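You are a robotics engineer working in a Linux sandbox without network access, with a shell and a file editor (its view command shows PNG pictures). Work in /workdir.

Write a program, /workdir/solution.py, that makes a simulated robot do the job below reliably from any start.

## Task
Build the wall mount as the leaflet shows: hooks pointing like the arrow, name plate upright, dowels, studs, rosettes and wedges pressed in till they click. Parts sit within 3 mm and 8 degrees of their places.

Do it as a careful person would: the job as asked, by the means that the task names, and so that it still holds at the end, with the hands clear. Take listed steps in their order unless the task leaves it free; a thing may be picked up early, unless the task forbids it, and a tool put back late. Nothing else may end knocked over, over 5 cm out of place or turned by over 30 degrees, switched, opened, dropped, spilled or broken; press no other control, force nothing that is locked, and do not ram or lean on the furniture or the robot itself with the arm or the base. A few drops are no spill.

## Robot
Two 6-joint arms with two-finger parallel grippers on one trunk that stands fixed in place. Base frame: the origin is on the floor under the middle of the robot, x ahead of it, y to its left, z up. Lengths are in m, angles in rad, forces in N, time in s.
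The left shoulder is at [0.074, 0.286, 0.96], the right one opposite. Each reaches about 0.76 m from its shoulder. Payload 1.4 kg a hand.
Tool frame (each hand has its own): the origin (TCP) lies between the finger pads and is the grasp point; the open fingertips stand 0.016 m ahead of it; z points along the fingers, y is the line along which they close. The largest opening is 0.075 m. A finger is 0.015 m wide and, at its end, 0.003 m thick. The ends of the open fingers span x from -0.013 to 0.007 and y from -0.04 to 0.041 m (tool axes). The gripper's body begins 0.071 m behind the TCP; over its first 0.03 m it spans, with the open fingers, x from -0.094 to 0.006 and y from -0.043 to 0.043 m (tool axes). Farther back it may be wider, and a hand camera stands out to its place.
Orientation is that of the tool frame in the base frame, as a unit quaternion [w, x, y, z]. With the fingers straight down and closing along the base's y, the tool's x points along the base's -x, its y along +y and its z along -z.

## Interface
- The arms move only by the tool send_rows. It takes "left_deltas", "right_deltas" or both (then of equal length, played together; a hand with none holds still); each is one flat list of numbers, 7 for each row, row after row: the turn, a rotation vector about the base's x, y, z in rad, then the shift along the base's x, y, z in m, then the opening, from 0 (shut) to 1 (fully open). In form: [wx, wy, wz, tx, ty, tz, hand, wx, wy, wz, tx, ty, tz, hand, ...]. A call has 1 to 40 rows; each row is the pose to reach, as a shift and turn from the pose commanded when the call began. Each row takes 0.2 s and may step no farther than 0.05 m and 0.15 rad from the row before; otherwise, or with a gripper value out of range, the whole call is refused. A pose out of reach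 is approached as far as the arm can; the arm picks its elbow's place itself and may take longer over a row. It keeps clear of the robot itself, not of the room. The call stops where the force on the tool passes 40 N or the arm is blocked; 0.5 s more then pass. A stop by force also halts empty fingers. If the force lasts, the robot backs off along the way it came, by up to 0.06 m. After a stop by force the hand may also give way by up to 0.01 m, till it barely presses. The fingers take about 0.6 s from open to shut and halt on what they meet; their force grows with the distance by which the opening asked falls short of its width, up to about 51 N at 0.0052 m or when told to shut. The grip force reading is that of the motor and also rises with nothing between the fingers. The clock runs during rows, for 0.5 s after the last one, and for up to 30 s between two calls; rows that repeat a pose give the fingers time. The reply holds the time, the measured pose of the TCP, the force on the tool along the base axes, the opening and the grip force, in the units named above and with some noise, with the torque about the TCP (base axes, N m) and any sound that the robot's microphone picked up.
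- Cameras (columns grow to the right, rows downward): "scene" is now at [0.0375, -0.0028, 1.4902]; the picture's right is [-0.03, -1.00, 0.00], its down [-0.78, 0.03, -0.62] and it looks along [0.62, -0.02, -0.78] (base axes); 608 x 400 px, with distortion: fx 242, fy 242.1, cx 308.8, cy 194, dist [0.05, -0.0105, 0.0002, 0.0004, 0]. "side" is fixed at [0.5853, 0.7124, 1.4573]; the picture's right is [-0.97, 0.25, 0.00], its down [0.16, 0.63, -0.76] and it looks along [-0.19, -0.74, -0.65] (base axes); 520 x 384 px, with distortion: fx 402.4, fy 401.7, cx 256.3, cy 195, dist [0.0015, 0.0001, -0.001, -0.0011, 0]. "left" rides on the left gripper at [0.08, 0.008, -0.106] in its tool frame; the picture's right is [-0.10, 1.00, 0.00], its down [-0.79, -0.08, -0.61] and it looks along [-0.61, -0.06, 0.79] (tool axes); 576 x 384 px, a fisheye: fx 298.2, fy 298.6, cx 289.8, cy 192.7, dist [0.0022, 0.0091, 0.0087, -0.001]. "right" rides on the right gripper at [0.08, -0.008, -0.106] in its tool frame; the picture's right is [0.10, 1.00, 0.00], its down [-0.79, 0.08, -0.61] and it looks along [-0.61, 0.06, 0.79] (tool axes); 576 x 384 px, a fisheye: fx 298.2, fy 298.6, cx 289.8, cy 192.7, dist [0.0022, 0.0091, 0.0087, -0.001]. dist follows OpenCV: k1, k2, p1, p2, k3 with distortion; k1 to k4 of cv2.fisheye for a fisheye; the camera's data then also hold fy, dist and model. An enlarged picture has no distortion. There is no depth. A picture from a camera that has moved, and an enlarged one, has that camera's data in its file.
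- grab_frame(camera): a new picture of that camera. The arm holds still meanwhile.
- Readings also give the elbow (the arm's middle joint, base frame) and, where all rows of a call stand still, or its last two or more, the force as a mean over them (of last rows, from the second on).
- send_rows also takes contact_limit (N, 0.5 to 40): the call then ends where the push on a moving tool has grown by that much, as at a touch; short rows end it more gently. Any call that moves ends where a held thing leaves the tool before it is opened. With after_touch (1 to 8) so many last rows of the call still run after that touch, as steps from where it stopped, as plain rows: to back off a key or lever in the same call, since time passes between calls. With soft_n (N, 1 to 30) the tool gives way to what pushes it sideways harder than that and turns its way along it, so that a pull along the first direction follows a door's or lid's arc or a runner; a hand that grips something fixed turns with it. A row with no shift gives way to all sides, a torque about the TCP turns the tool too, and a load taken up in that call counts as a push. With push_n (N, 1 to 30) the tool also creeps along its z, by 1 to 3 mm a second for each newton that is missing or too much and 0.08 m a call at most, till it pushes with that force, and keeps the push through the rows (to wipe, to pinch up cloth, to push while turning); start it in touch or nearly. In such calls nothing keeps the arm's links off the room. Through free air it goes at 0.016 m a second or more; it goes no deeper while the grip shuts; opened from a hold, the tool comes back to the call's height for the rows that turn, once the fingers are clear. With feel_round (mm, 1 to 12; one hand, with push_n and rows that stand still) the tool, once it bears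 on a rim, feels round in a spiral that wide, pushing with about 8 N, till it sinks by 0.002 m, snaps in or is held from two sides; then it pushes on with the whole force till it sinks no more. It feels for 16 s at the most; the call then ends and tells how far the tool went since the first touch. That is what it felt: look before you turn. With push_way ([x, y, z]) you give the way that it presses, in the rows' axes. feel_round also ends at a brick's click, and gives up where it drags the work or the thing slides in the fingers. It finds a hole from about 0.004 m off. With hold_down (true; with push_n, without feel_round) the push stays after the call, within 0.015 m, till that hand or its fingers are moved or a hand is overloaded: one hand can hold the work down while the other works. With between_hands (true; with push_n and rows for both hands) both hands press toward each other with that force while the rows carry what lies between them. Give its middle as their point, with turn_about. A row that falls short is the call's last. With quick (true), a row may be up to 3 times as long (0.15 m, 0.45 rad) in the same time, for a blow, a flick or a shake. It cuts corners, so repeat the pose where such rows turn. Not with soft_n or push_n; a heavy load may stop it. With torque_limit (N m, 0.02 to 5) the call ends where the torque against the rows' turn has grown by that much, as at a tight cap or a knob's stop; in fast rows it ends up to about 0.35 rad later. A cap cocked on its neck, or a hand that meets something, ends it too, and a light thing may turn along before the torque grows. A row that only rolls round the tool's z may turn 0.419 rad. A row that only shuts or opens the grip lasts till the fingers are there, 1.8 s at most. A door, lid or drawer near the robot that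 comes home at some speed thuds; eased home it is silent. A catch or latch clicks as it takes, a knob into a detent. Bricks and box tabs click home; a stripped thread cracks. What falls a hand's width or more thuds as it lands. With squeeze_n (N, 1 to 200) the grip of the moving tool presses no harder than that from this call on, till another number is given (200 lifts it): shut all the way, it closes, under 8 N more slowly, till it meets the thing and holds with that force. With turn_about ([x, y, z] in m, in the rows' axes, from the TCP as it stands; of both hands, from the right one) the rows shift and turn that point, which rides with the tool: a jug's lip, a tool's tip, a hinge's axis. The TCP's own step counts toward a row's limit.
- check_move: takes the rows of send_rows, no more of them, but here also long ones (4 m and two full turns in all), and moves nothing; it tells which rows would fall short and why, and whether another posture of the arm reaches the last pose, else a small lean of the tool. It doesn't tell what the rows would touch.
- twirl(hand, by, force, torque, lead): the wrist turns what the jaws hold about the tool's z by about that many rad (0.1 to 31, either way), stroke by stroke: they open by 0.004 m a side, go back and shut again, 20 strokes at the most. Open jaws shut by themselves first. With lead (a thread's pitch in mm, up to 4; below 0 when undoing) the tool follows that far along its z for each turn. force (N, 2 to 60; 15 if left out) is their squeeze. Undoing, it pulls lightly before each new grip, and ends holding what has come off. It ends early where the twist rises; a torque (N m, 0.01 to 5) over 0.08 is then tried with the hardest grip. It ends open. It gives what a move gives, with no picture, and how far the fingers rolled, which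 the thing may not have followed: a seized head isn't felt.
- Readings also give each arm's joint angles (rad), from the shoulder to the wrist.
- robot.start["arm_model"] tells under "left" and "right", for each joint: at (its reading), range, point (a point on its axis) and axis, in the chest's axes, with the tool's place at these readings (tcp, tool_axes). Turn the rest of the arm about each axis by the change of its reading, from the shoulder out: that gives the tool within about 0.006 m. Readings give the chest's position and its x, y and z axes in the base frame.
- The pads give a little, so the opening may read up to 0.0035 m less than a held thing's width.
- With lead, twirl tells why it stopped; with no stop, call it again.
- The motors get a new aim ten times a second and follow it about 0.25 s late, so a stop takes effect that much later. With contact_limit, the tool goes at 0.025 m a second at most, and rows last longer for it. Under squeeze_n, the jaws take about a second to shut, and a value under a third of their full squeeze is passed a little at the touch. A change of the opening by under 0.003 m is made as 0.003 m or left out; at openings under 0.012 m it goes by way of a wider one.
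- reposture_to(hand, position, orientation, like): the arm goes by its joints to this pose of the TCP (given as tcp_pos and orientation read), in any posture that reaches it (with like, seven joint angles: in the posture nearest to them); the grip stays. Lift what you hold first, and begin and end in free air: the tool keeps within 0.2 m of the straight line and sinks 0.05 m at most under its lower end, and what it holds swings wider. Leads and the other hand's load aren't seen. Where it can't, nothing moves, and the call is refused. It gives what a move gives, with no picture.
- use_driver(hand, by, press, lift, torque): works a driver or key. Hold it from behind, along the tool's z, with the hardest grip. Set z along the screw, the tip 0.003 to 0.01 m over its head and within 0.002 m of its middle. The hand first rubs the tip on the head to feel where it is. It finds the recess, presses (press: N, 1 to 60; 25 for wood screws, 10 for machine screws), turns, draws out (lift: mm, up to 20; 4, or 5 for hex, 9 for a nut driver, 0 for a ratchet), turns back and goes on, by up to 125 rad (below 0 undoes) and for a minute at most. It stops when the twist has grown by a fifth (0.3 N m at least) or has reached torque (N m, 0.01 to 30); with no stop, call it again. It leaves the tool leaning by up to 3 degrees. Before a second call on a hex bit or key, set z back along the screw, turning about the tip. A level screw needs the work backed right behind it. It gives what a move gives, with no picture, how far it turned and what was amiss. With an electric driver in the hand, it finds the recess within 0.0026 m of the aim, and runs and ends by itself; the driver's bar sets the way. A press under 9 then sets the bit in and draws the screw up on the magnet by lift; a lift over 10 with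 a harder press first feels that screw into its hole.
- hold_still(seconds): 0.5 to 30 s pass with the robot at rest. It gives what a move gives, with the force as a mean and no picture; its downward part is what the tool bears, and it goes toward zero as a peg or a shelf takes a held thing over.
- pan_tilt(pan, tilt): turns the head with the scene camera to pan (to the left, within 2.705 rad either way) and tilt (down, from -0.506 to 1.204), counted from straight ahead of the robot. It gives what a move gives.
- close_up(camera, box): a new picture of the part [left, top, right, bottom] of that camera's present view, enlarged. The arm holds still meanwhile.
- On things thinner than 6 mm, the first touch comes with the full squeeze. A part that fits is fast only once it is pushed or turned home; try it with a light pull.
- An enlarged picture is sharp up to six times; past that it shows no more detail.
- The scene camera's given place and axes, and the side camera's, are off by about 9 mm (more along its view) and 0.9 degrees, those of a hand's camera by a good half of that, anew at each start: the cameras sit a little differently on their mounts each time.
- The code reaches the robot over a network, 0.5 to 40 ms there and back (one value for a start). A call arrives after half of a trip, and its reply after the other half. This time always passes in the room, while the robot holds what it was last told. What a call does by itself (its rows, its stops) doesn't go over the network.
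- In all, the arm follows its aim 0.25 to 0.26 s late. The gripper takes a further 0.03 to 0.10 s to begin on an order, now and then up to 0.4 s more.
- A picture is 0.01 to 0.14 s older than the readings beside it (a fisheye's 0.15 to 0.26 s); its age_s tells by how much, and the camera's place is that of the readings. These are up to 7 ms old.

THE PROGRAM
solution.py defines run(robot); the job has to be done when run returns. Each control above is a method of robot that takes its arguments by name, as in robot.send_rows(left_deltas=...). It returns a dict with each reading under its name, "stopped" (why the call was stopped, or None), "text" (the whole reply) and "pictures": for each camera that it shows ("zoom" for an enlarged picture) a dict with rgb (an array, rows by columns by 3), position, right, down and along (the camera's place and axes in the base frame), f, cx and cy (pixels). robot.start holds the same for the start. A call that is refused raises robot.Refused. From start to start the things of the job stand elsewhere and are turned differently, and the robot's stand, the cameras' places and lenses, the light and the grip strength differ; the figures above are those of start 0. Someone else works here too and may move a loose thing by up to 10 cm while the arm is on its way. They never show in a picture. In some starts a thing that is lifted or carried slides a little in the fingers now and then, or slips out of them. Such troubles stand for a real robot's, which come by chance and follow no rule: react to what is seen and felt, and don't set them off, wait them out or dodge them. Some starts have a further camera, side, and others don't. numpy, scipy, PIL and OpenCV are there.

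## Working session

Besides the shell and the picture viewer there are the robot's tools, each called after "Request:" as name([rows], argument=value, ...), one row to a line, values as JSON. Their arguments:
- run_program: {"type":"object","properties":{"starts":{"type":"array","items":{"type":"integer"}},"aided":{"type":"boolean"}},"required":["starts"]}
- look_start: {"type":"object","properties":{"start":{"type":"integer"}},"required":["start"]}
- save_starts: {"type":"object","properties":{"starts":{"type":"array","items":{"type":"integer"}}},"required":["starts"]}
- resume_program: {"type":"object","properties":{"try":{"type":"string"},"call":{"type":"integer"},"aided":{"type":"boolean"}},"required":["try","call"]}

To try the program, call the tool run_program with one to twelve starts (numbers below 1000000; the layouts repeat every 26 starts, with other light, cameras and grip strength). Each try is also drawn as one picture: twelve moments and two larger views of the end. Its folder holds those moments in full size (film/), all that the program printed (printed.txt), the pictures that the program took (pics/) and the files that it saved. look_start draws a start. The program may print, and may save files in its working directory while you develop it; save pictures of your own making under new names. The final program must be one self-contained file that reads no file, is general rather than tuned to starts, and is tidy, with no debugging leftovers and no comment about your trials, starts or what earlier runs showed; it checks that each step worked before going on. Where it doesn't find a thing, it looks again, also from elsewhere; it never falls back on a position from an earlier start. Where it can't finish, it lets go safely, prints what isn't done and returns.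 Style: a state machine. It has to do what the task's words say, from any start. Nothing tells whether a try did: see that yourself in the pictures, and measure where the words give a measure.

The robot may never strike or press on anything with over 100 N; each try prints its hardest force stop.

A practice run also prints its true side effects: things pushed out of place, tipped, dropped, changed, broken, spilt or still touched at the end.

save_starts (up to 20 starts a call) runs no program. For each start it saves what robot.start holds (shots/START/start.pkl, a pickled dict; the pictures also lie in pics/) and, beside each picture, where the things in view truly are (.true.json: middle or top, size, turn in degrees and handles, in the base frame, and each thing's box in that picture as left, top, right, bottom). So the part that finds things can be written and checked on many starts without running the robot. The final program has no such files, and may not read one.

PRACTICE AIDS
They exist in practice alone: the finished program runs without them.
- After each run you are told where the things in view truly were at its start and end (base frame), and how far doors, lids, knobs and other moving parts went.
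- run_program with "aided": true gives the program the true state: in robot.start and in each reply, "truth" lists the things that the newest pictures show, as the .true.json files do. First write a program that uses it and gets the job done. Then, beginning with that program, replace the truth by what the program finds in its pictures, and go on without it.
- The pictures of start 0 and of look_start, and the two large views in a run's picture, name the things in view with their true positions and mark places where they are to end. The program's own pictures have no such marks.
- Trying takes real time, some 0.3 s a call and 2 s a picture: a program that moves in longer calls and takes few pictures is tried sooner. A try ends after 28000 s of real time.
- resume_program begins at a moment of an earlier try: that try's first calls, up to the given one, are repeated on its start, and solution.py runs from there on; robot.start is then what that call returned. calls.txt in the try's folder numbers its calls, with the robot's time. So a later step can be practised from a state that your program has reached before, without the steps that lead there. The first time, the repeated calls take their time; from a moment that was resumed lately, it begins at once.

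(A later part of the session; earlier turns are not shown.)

View /workdir/v/a.png

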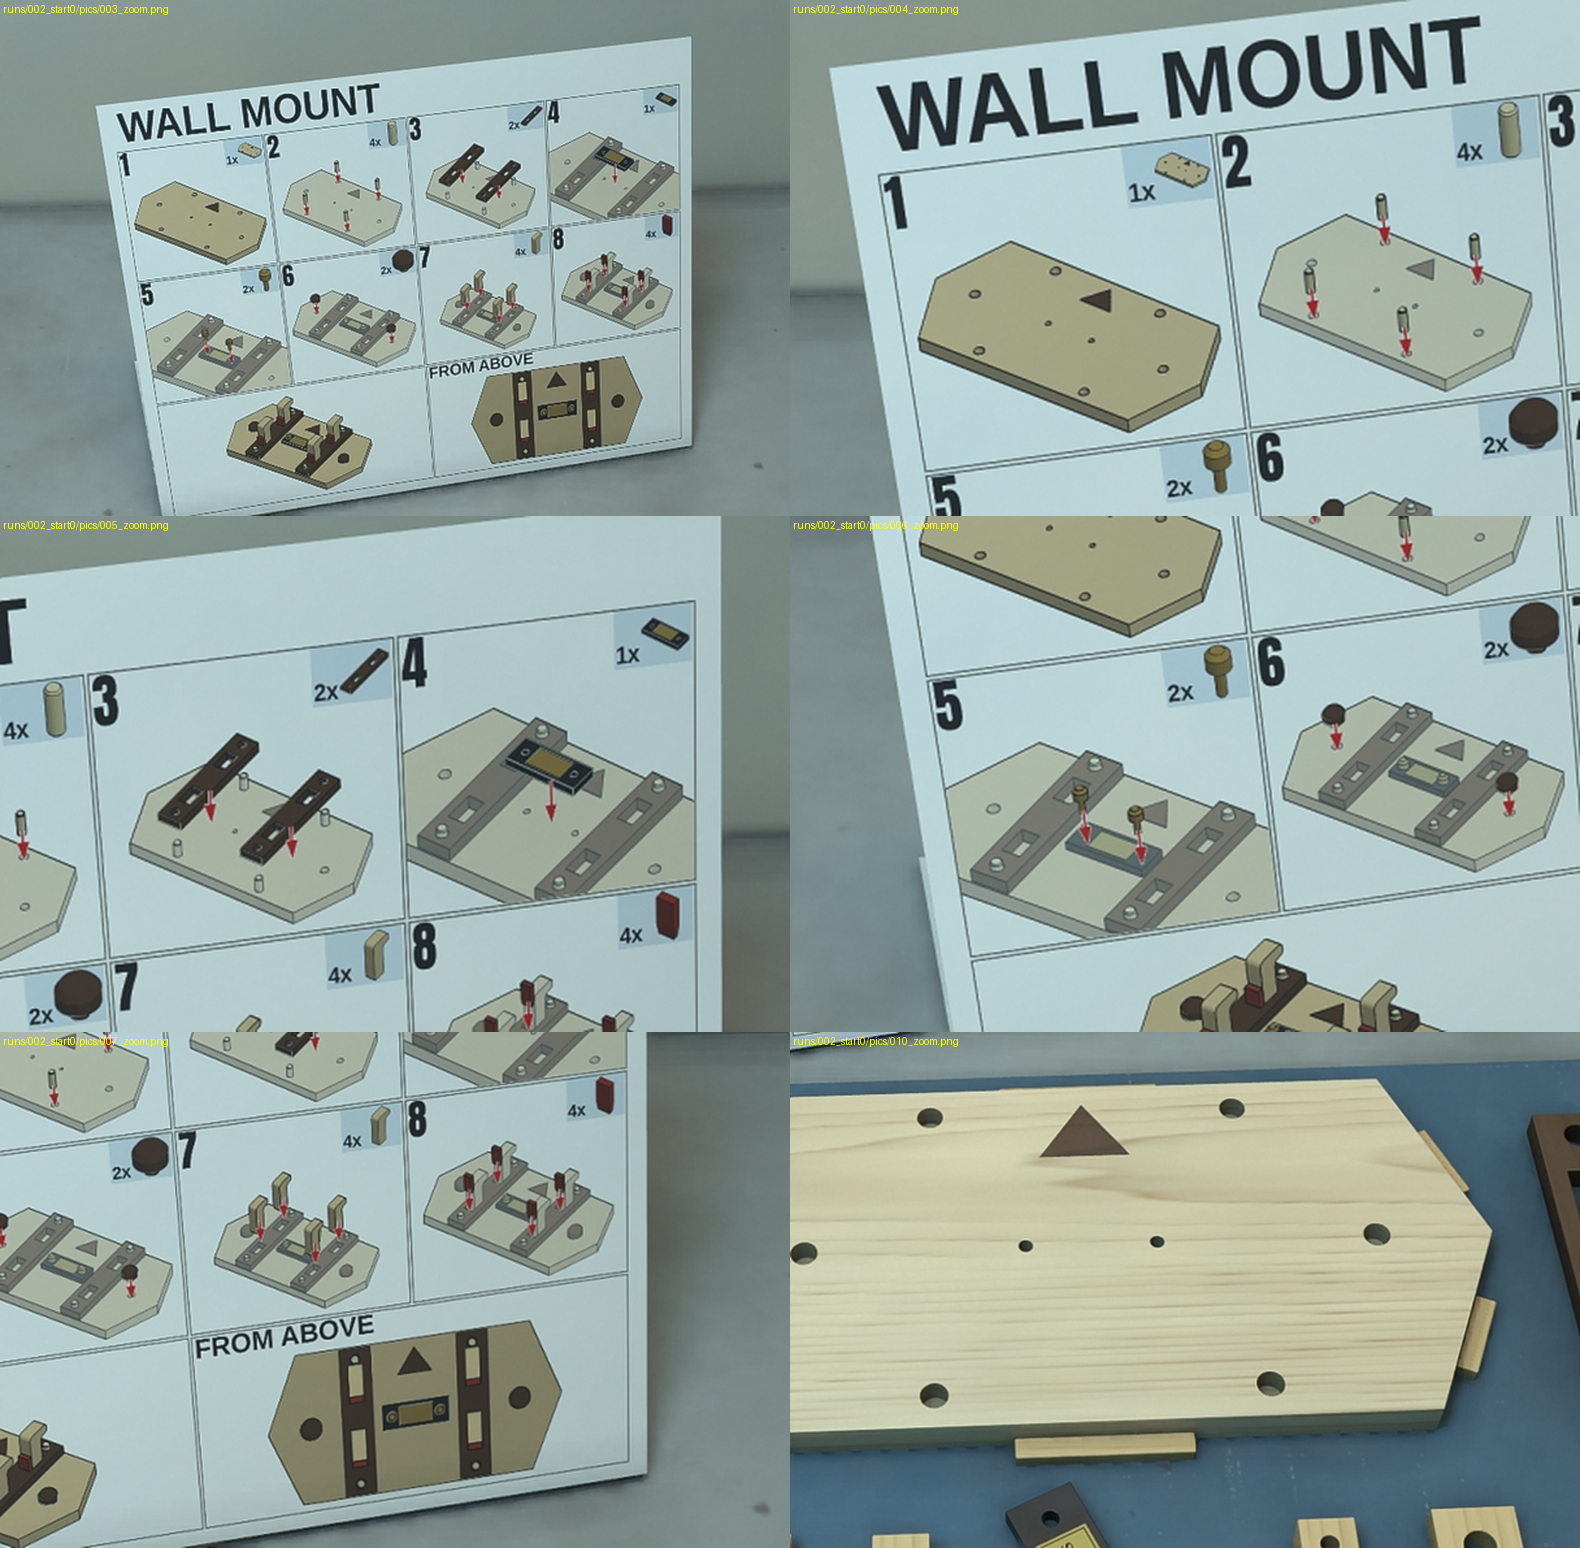

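View /workdir/v/b.png

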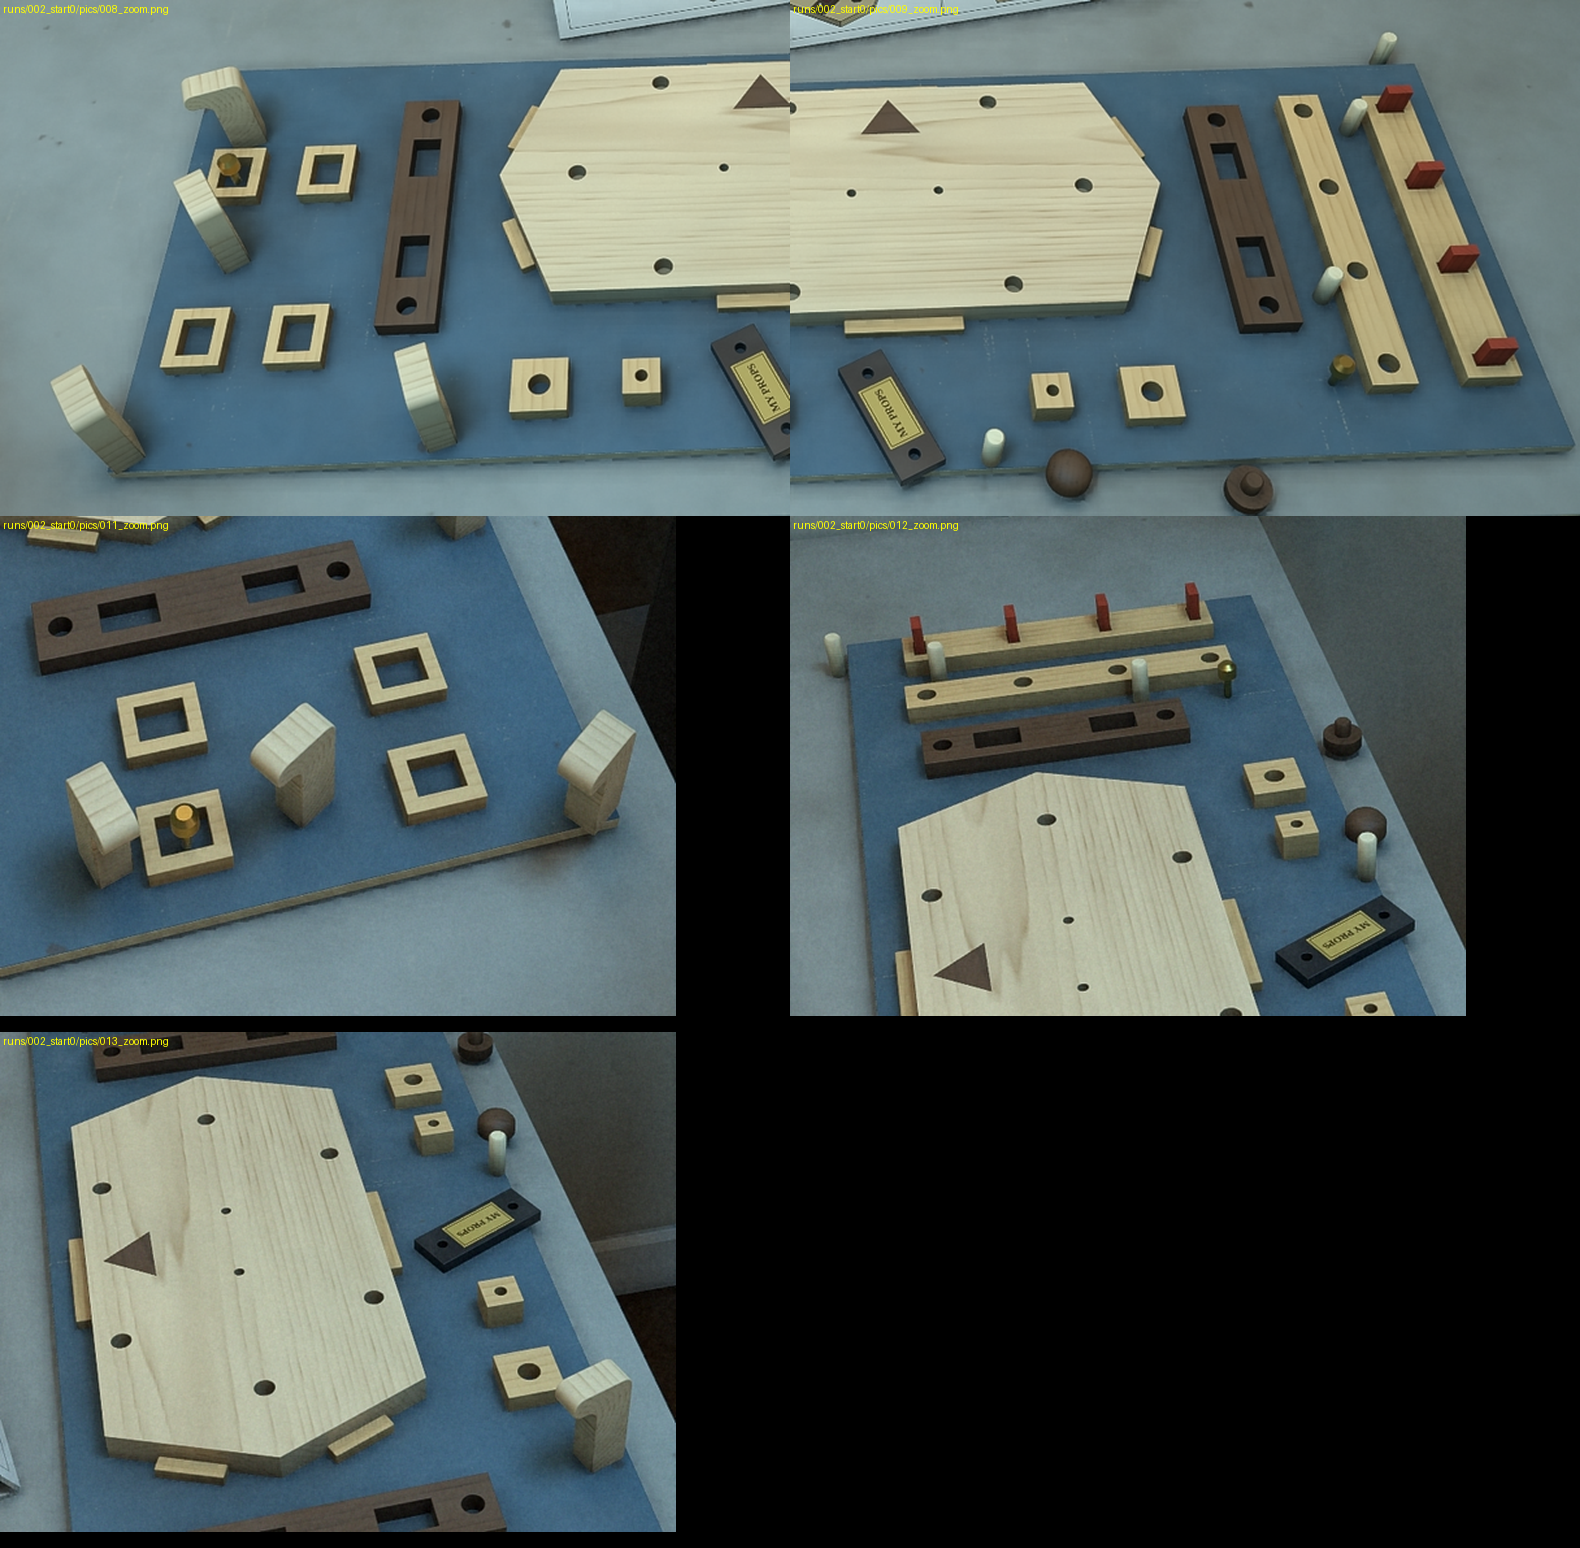

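```bash
cd /workdir; cat > truth.py <<'E'
import json,glob
def things(s):
    T={}
    for f in glob.glob(f'shots/{s}/pics/*.true.json'):
        for t in json.load(open(f))['things']:
            T[(t['name'],tuple(t['centre']))]=t
    return [T[k] for k in sorted(T)]
if __name__=='__main__':
  for s in range(20):
    T=things(s)
    print('--',s,len(T))
    for t in T:
        if t['name']=='red wedge' and t['tilt']==0 and abs(t['centre'][2]-0.769)<0.002 and 0: continue
        print('  ',t['name'][-7:],t['centre'],t['yaw'],t['tilt'],t['foot_top_z'] , t['size'] if s<2 else '',{k:v for k,v in t.items() if k not in('name','centre','yaw','tilt','foot_top_z','size','box')} or '') if s<4 else None
E
python3 truth.py | head -80; python3 - <<'E'
import sys; sys.path.insert(0,'/workdir')
from truth import things
import collections
C=collections.Counter()
for s in range(20):
    for t in things(s):
        C[(t['name'],t['tilt'],tuple(t['size']),round(t['foot_top_z'][1]-t['foot_top_z'][0],3))]+=1
for k in sorted(C): print(k,C[k])
E
```

```text
-- 0 16
   ss stud [0.552, 0.329, 0.766] -36.0 0 [0.751, 0.781] [0.014, 0.014, 0.03] 
   e dowel [0.344, -0.1, 0.768] -69.0 0 [0.751, 0.785] [0.012, 0.012, 0.034] 
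   e dowel [0.45, -0.339, 0.768] -96.0 0 [0.751, 0.785] [0.012, 0.012, 0.034] 
   e dowel [0.592, -0.398, 0.768] -117.0 0 [0.751, 0.785] [0.012, 0.012, 0.034] 
   e dowel [0.666, -0.447, 0.757] -142.0 0 [0.74, 0.774] [0.012, 0.012, 0.034] 
   e plate [0.374, -0.039, 0.755] 25.0 0 [0.751, 0.76] [0.086, 0.032, 0.009] 
   ne hook [0.358, 0.364, 0.786] -55.0 0 [0.751, 0.821] [0.019, 0.04, 0.07] 
   ne hook [0.364, 0.168, 0.786] -72.0 0 [0.751, 0.821] [0.019, 0.04, 0.07] 
   ne hook [0.497, 0.325, 0.786] -58.0 0 [0.751, 0.821] [0.019, 0.04, 0.07] 
   ne hook [0.59, 0.335, 0.786] 18.0 0 [0.751, 0.821] [0.019, 0.04, 0.07] 
   d wedge [0.393, -0.43, 0.769] -90.0 0 [0.751, 0.787] [0.018, 0.007, 0.036] 
   d wedge [0.463, -0.43, 0.769] -90.0 0 [0.751, 0.787] [0.018, 0.007, 0.036] 
   d wedge [0.533, -0.43, 0.769] -90.0 0 [0.751, 0.787] [0.018, 0.007, 0.036] 
   d wedge [0.603, -0.43, 0.769] -90.0 0 [0.751, 0.787] [0.018, 0.007, 0.036] 
    batten [0.518, -0.297, 0.758] -90.0 0 [0.751, 0.765] [0.04, 0.186, 0.014] 
    batten [0.518, 0.193, 0.758] -90.0 0 [0.751, 0.765] [0.04, 0.186, 0.014] 
-- 1 16
   ss stud [0.354, -0.114, 0.766] 135.0 0 [0.751, 0.781] [0.014, 0.014, 0.03] 
   e dowel [0.296, -0.398, 0.768] -154.0 0 [0.751, 0.785] [0.012, 0.012, 0.034] 
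   e dowel [0.353, -0.194, 0.768] -41.0 0 [0.751, 0.785] [0.012, 0.012, 0.034] 
   e dowel [0.458, -0.287, 0.768] 77.0 0 [0.751, 0.785] [0.012, 0.012, 0.034] 
   e dowel [0.54, -0.22, 0.768] 66.0 0 [0.751, 0.785] [0.012, 0.012, 0.034] 
   e plate [0.318, 0.015, 0.755] 178.0 0 [0.751, 0.76] [0.086, 0.032, 0.009] 
   ne hook [0.356, 0.462, 0.749] -156.0 90 [0.74, 0.759] [0.019, 0.04, 0.07] 
   ne hook [0.447, 0.307, 0.786] 127.0 0 [0.751, 0.821] [0.019, 0.04, 0.07] 
   ne hook [0.499, 0.464, 0.749] -119.0 90 [0.74, 0.759] [0.019, 0.04, 0.07] 
   ne hook [0.605, 0.39, 0.786] -104.0 0 [0.751, 0.821] [0.019, 0.04, 0.07] 
   d wedge [0.343, -0.38, 0.769] -90.0 0 [0.751, 0.787] [0.018, 0.007, 0.036] 
   d wedge [0.413, -0.38, 0.769] -90.0 0 [0.751, 0.787] [0.018, 0.007, 0.036] 
   d wedge [0.483, -0.38, 0.769] -90.0 0 [0.751, 0.787] [0.018, 0.007, 0.036] 
   d wedge [0.553, -0.38, 0.769] -90.0 0 [0.751, 0.787] [0.018, 0.007, 0.036] 
    batten [0.468, 0.243, 0.758] -90.0 0 [0.751, 0.765] [0.04, 0.186, 0.014] 
    batten [0.588, -0.431, 0.755] -90.0 25 [0.74, 0.769] [0.04, 0.186, 0.014] 
-- 2 16
   ss stud [0.475, 0.374, 0.766] 107.0 0 [0.751, 0.781]  
   e dowel [0.319, -0.365, 0.746] 91.0 90 [0.739, 0.753]  
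   e dowel [0.367, -0.312, 0.768] 35.0 0 [0.751, 0.785]  
   e dowel [0.536, -0.241, 0.768] -66.0 0 [0.751, 0.785]  
   e dowel [0.679, -0.205, 0.757] -10.0 0 [0.74, 0.774]  
   e plate [0.34, 0.307, 0.755] -76.0 0 [0.751, 0.76]  
   ne hook [0.346, 0.398, 0.786] 159.0 0 [0.751, 0.821]  
   ne hook [0.347, 0.14, 0.786] -9.0 0 [0.751, 0.821]  
   ne hook [0.533, 0.512, 0.749] 164.0 90 [0.74, 0.759]  
   ne hook [0.622, 0.449, 0.786] 107.0 0 [0.751, 0.821]  
   d wedge [0.393, -0.33, 0.769] -90.0 0 [0.751, 0.787]  
   d wedge [0.463, -0.33, 0.769] -90.0 0 [0.751, 0.787]  
   d wedge [0.533, -0.33, 0.769] -90.0 0 [0.751, 0.787]  
   d wedge [0.603, -0.33, 0.769] -90.0 0 [0.751, 0.787]  
    batten [0.518, -0.197, 0.758] -90.0 0 [0.751, 0.765]  
    batten [0.518, 0.293, 0.758] -90.0 0 [0.751, 0.765]  
-- 3 16
   ss stud [0.514, 0.19, 0.766] 28.0 0 [0.751, 0.781]  
   e dowel [0.282, -0.162, 0.757] 88.0 0 [0.74, 0.774]  
   e dowel [0.304, -0.483, 0.768] -60.0 0 [0.751, 0.785]  
   e dowel [0.365, -0.254, 0.768] -166.0 0 [0.751, 0.785]  
   e dowel [0.592, -0.353, 0.768] -173.0 0 [0.751, 0.785]  
   e plate [0.293, -0.333, 0.755] -103.0 0 [0.751, 0.76]  
   ne hook [0.299, 0.278, 0.786] 125.0 0 [0.751, 0.821]  
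   ne hook [0.407, 0.31, 0.786] 78.0 0 [0.751, 0.821]  
   ne hook [0.482, 0.37, 0.749] -162.0 90 [0.74, 0.759]  
   ne hook [0.537, 0.364, 0.76] 167.0 90 [0.74, 0.78]  
   d wedge [0.343, -0.48, 0.769] -90.0 0 [0.751, 0.787]  
   d wedge [0.413, -0.48, 0.769] -90.0 0 [0.751, 0.787]  
   d wedge [0.483, -0.48, 0.769] -90.0 0 [0.751, 0.787]  
   d wedge [0.553, -0.48, 0.769] -90.0 0 [0.751, 0.787]  
    batten [0.468, -0.347, 0.758] -90.0 0 [0.751, 0.765]  
    batten [0.468, 0.143, 0.758] -90.0 0 [0.751, 0.765]  
-- 4 16
-- 5 16
-- 6 16
-- 7 16
-- 8 16
-- 9 16
-- 10 16
-- 11 16
-- 12 16
-- 13 16
-- 14 16
-- 15 16
('brass stud', 0, (0.014, 0.014, 0.03), 0.03) 20
('maple dowel', 0, (0.012, 0.012, 0.034), 0.034) 77
('maple dowel', 90, (0.012, 0.012, 0.034), 0.014) 3
('name plate', 0, (0.086, 0.032, 0.009), 0.009) 19
('name plate', 27, (0.086, 0.032, 0.009), 0.023) 1
('pine hook', 0, (0.019, 0.04, 0.07), 0.07) 69
('pine hook', 90, (0.019, 0.04, 0.07), 0.019) 9
('pine hook', 90, (0.019, 0.04, 0.07), 0.04) 2
('red wedge', 0, (0.018, 0.007, 0.036), 0.036) 80
('walnut batten', 0, (0.04, 0.186, 0.014), 0.014) 39
('walnut batten', 25, (0.04, 0.186, 0.014), 0.029) 1
```

```bash
cd /workdir; python3 - <<'E'
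import pickle,numpy as np
np.set_printoptions(precision=3,suppress=True,linewidth=200)
for s in range(20):
    d=pickle.load(open(f'shots/{s}/start.pkl','rb'))
    P=d['pictures']
    print(s,d['left_tcp_pos'],d['left_orientation'],d['right_tcp_pos'],d['right_orientation'],d['chest position'],d['head pan, tilt'],P['scene']['position'],P['scene']['f'],P['scene']['rgb'].shape[:2],P['left']['f'],P['left']['rgb'].shape[:2],P['left']['model'],'side' in P)
E
cat > solution.py <<'E'
import numpy as np
def run(robot):
    s=robot.start
    rows={}
    for h,sg in(('left',1),('right',-1)):
        d=np.array([0.22,0.5*sg,1.02])-np.array(s[h+'_tcp_pos'])
        rows[h+'_deltas']=sum([[0,0,0,*(d*k/16),1] for k in range(1,17)],[])
    r=robot.send_rows(**rows)
    r=robot.grab_frame(camera='scene')
    p=r['pictures']['scene']
    def proj(X):
        v=np.array(X)-p['position']; z=v@p['along']
        return np.array([p['cx']+p['f']*(v@p['right'])/z,p['cy']+p['f']*(v@p['down'])/z])
    for y0,y1 in((0.56,0.15),(0.2,-0.2),(-0.15,-0.56)):
        c=np.array([proj([x,y,0.75]) for x in(0.24,0.7) for y in (y0,y1)])
        robot.close_up(camera='scene',box=[int(v) for v in (*c.min(0),*c.max(0))])
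E
```

```text
0 [0.2695, 0.0481, 0.9715] [0.002, 0.002, 1.0, 0.0] [0.2363, -0.4896, 1.0072] [0.0, 0.001, 1.0, -0.006] [-0.0001, -0.0001, 0.9602] [-0.033, 0.899] [ 0.037 -0.003  1.49 ] 242.0 (400, 608) 298.2 (384, 576) fisheye True
1 [0.3256, 0.2241, 1.0046] [0.003, 0.002, 1.0, 0.0] [0.2839, -0.4254, 0.9703] [-0.001, 0.001, 1.0, -0.004] [0.0, 0.0, 0.9599] [0.147, 1.04] [0.027 0.011 1.479] 300.0 (400, 608) 298.2 (384, 576) fisheye True
2 [0.3016, 0.2544, 0.9716] [0.001, 0.002, 1.0, -0.003] [0.2885, -0.4179, 0.9702] [-0.002, 0.0, 1.0, -0.004] [-0.0001, -0.0, 0.9599] [0.042, 1.025] [0.029 0.003 1.48 ] 246.9 (400, 608) 298.2 (384, 576) fisheye True
3 [0.3151, 0.1102, 0.9718] [-0.001, 0.002, 1.0, -0.002] [0.2536, -0.4716, 0.9715] [0.001, 0.001, 1.0, -0.005] [-0.0001, -0.0002, 0.96] [-0.161, 1.072] [ 0.024 -0.011  1.477] 285.7 (400, 608) 298.2 (384, 576) fisheye True
4 [0.3206, 0.2299, 1.0056] [0.002, 0.002, 1.0, -0.004] [0.2887, -0.4145, 0.9692] [-0.003, 0.001, 1.0, -0.004] [0.0002, -0.0, 0.9601] [0.098, 1.042] [0.027 0.007 1.479] 309.2 (400, 608) 298.2 (384, 576) fisheye True
5 [0.2792, 0.1831, 1.0326] [-0.001, 0.001, 1.0, -0.001] [0.2733, -0.4437, 1.0022] [0.001, 0.003, 1.0, -0.006] [0.0001, 0.0001, 0.9599] [0.145, 1.004] [0.029 0.011 1.482] 288.8 (400, 608) 298.2 (384, 576) fisheye True
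6 [0.2922, 0.1622, 1.0291] [0.001, 0.001, 1.0, -0.002] [0.2822, -0.4283, 0.9693] [0.0, 0.002, 1.0, -0.004] [-0.0001, -0.0001, 0.9599] [0.056, 1.105] [0.022 0.004 1.474] 279.8 (400, 608) 298.2 (384, 576) fisheye True
7 [0.2751, 0.4387, 0.9704] [0.0, -0.001, 1.0, 0.004] [0.337, -0.2055, 0.9716] [0.0, -0.001, 1.0, 0.003] [0.0001, -0.0001, 0.9601] [-0.017, 0.983] [ 0.032 -0.001  1.483] 259.3 (400, 608) 298.2 (384, 576) fisheye True
8 [0.3132, 0.2399, 1.0036] [0.0, 0.001, 1.0, -0.004] [0.2907, -0.4155, 0.9989] [0.0, 0.001, 1.0, -0.005] [-0.0, -0.0, 0.96] [0.099, 1.018] [0.029 0.007 1.481] 284.5 (400, 608) 298.2 (384, 576) fisheye True
9 [0.2391, 0.4869, 1.0029] [-0.001, 0.0, 1.0, 0.005] [0.2793, -0.435, 1.0002] [-0.001, 0.0, 1.0, -0.004] [0.0002, 0.0003, 0.96] [0.295, 1.065] [0.023 0.021 1.477] 242.5 (400, 608) 298.2 (384, 576) fisheye True
10 [0.3147, 0.2408, 1.0151] [0.004, 0.001, 1.0, -0.001] [0.2944, -0.4074, 0.9689] [-0.003, 0.0, 1.0, -0.004] [-0.0, 0.0001, 0.9602] [0.098, 1.0] [0.03  0.007 1.482] 307.2 (400, 608) 298.2 (384, 576) fisheye True
11 [0.3196, 0.0962, 0.9717] [-0.001, 0.001, 1.0, -0.002] [0.3448, -0.1939, 0.9718] [0.002, -0.001, 1.0, -0.001] [-0.0, 0.0001, 0.9599] [-0.11, 1.03] [ 0.028 -0.008  1.48 ] 269.0 (400, 608) 298.2 (384, 576) fisheye True
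12 [0.3154, 0.1114, 0.972] [0.002, 0.001, 1.0, -0.002] [0.3318, -0.2138, 0.9718] [0.001, -0.001, 1.0, 0.003] [-0.0001, -0.0001, 0.9599] [-0.182, 0.991] [ 0.03  -0.014  1.483] 312.1 (400, 608) 298.2 (384, 576) fisheye True
13 [0.3452, 0.1916, 0.9715] [0.0, 0.002, 1.0, -0.003] [0.27, -0.4484, 0.9697] [-0.003, 0.0, 1.0, -0.003] [-0.0, -0.0001, 0.96] [0.155, 1.056] [0.026 0.011 1.478] 310.0 (400, 608) 298.2 (384, 576) fisheye True
14 [0.3034, 0.1421, 0.9714] [0.003, 0.001, 1.0, 0.001] [0.2725, -0.4474, 0.971] [-0.003, 0.001, 1.0, -0.004] [-0.0, 0.0001, 0.96] [0.129, 0.99] [0.031 0.01  1.483] 275.0 (400, 608) 298.2 (384, 576) fisheye True
15 [0.3167, 0.1056, 0.972] [0.0, 0.002, 1.0, -0.003] [0.3422, -0.197, 0.9716] [0.001, -0.001, 1.0, 0.003] [-0.0, -0.0, 0.9599] [-0.072, 1.058] [ 0.026 -0.005  1.478] 274.0 (400, 608) 298.2 (384, 576) fisheye True
16 [0.318, 0.2345, 0.9717] [-0.001, 0.002, 1.0, 0.001] [0.2709, -0.0213, 0.9724] [-0.004, -0.001, 1.0, -0.001] [-0.0001, -0.0, 0.9601] [0.309, 1.107] [0.019 0.021 1.474] 306.8 (400, 608) 298.2 (384, 576) fisheye True
17 [0.3015, 0.1455, 0.9715] [0.003, 0.002, 1.0, -0.001] [0.2763, -0.4384, 1.0073] [0.0, 0.002, 1.0, -0.006] [-0.0001, 0.0, 0.96] [0.054, 1.059] [0.026 0.004 1.478] 273.9 (400, 608) 298.2 (384, 576) fisheye True
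18 [0.3446, 0.1941, 0.9716] [0.002, 0.002, 1.0, 0.002] [0.2605, -0.0845, 0.9964] [0.002, -0.001, 1.0, 0.001] [-0.0001, -0.0001, 0.96] [0.126, 1.061] [0.025 0.009 1.478] 272.3 (400, 608) 298.2 (384, 576) fisheye True
19 [0.3052, 0.1347, 0.9718] [0.0, 0.001, 1.0, -0.003] [0.2707, -0.445, 0.97] [-0.001, 0.001, 1.0, -0.005] [0.0003, 0.0001, 0.9599] [0.014, 1.038] [0.028 0.001 1.479] 261.6 (400, 608) 298.2 (384, 576) fisheye True
```

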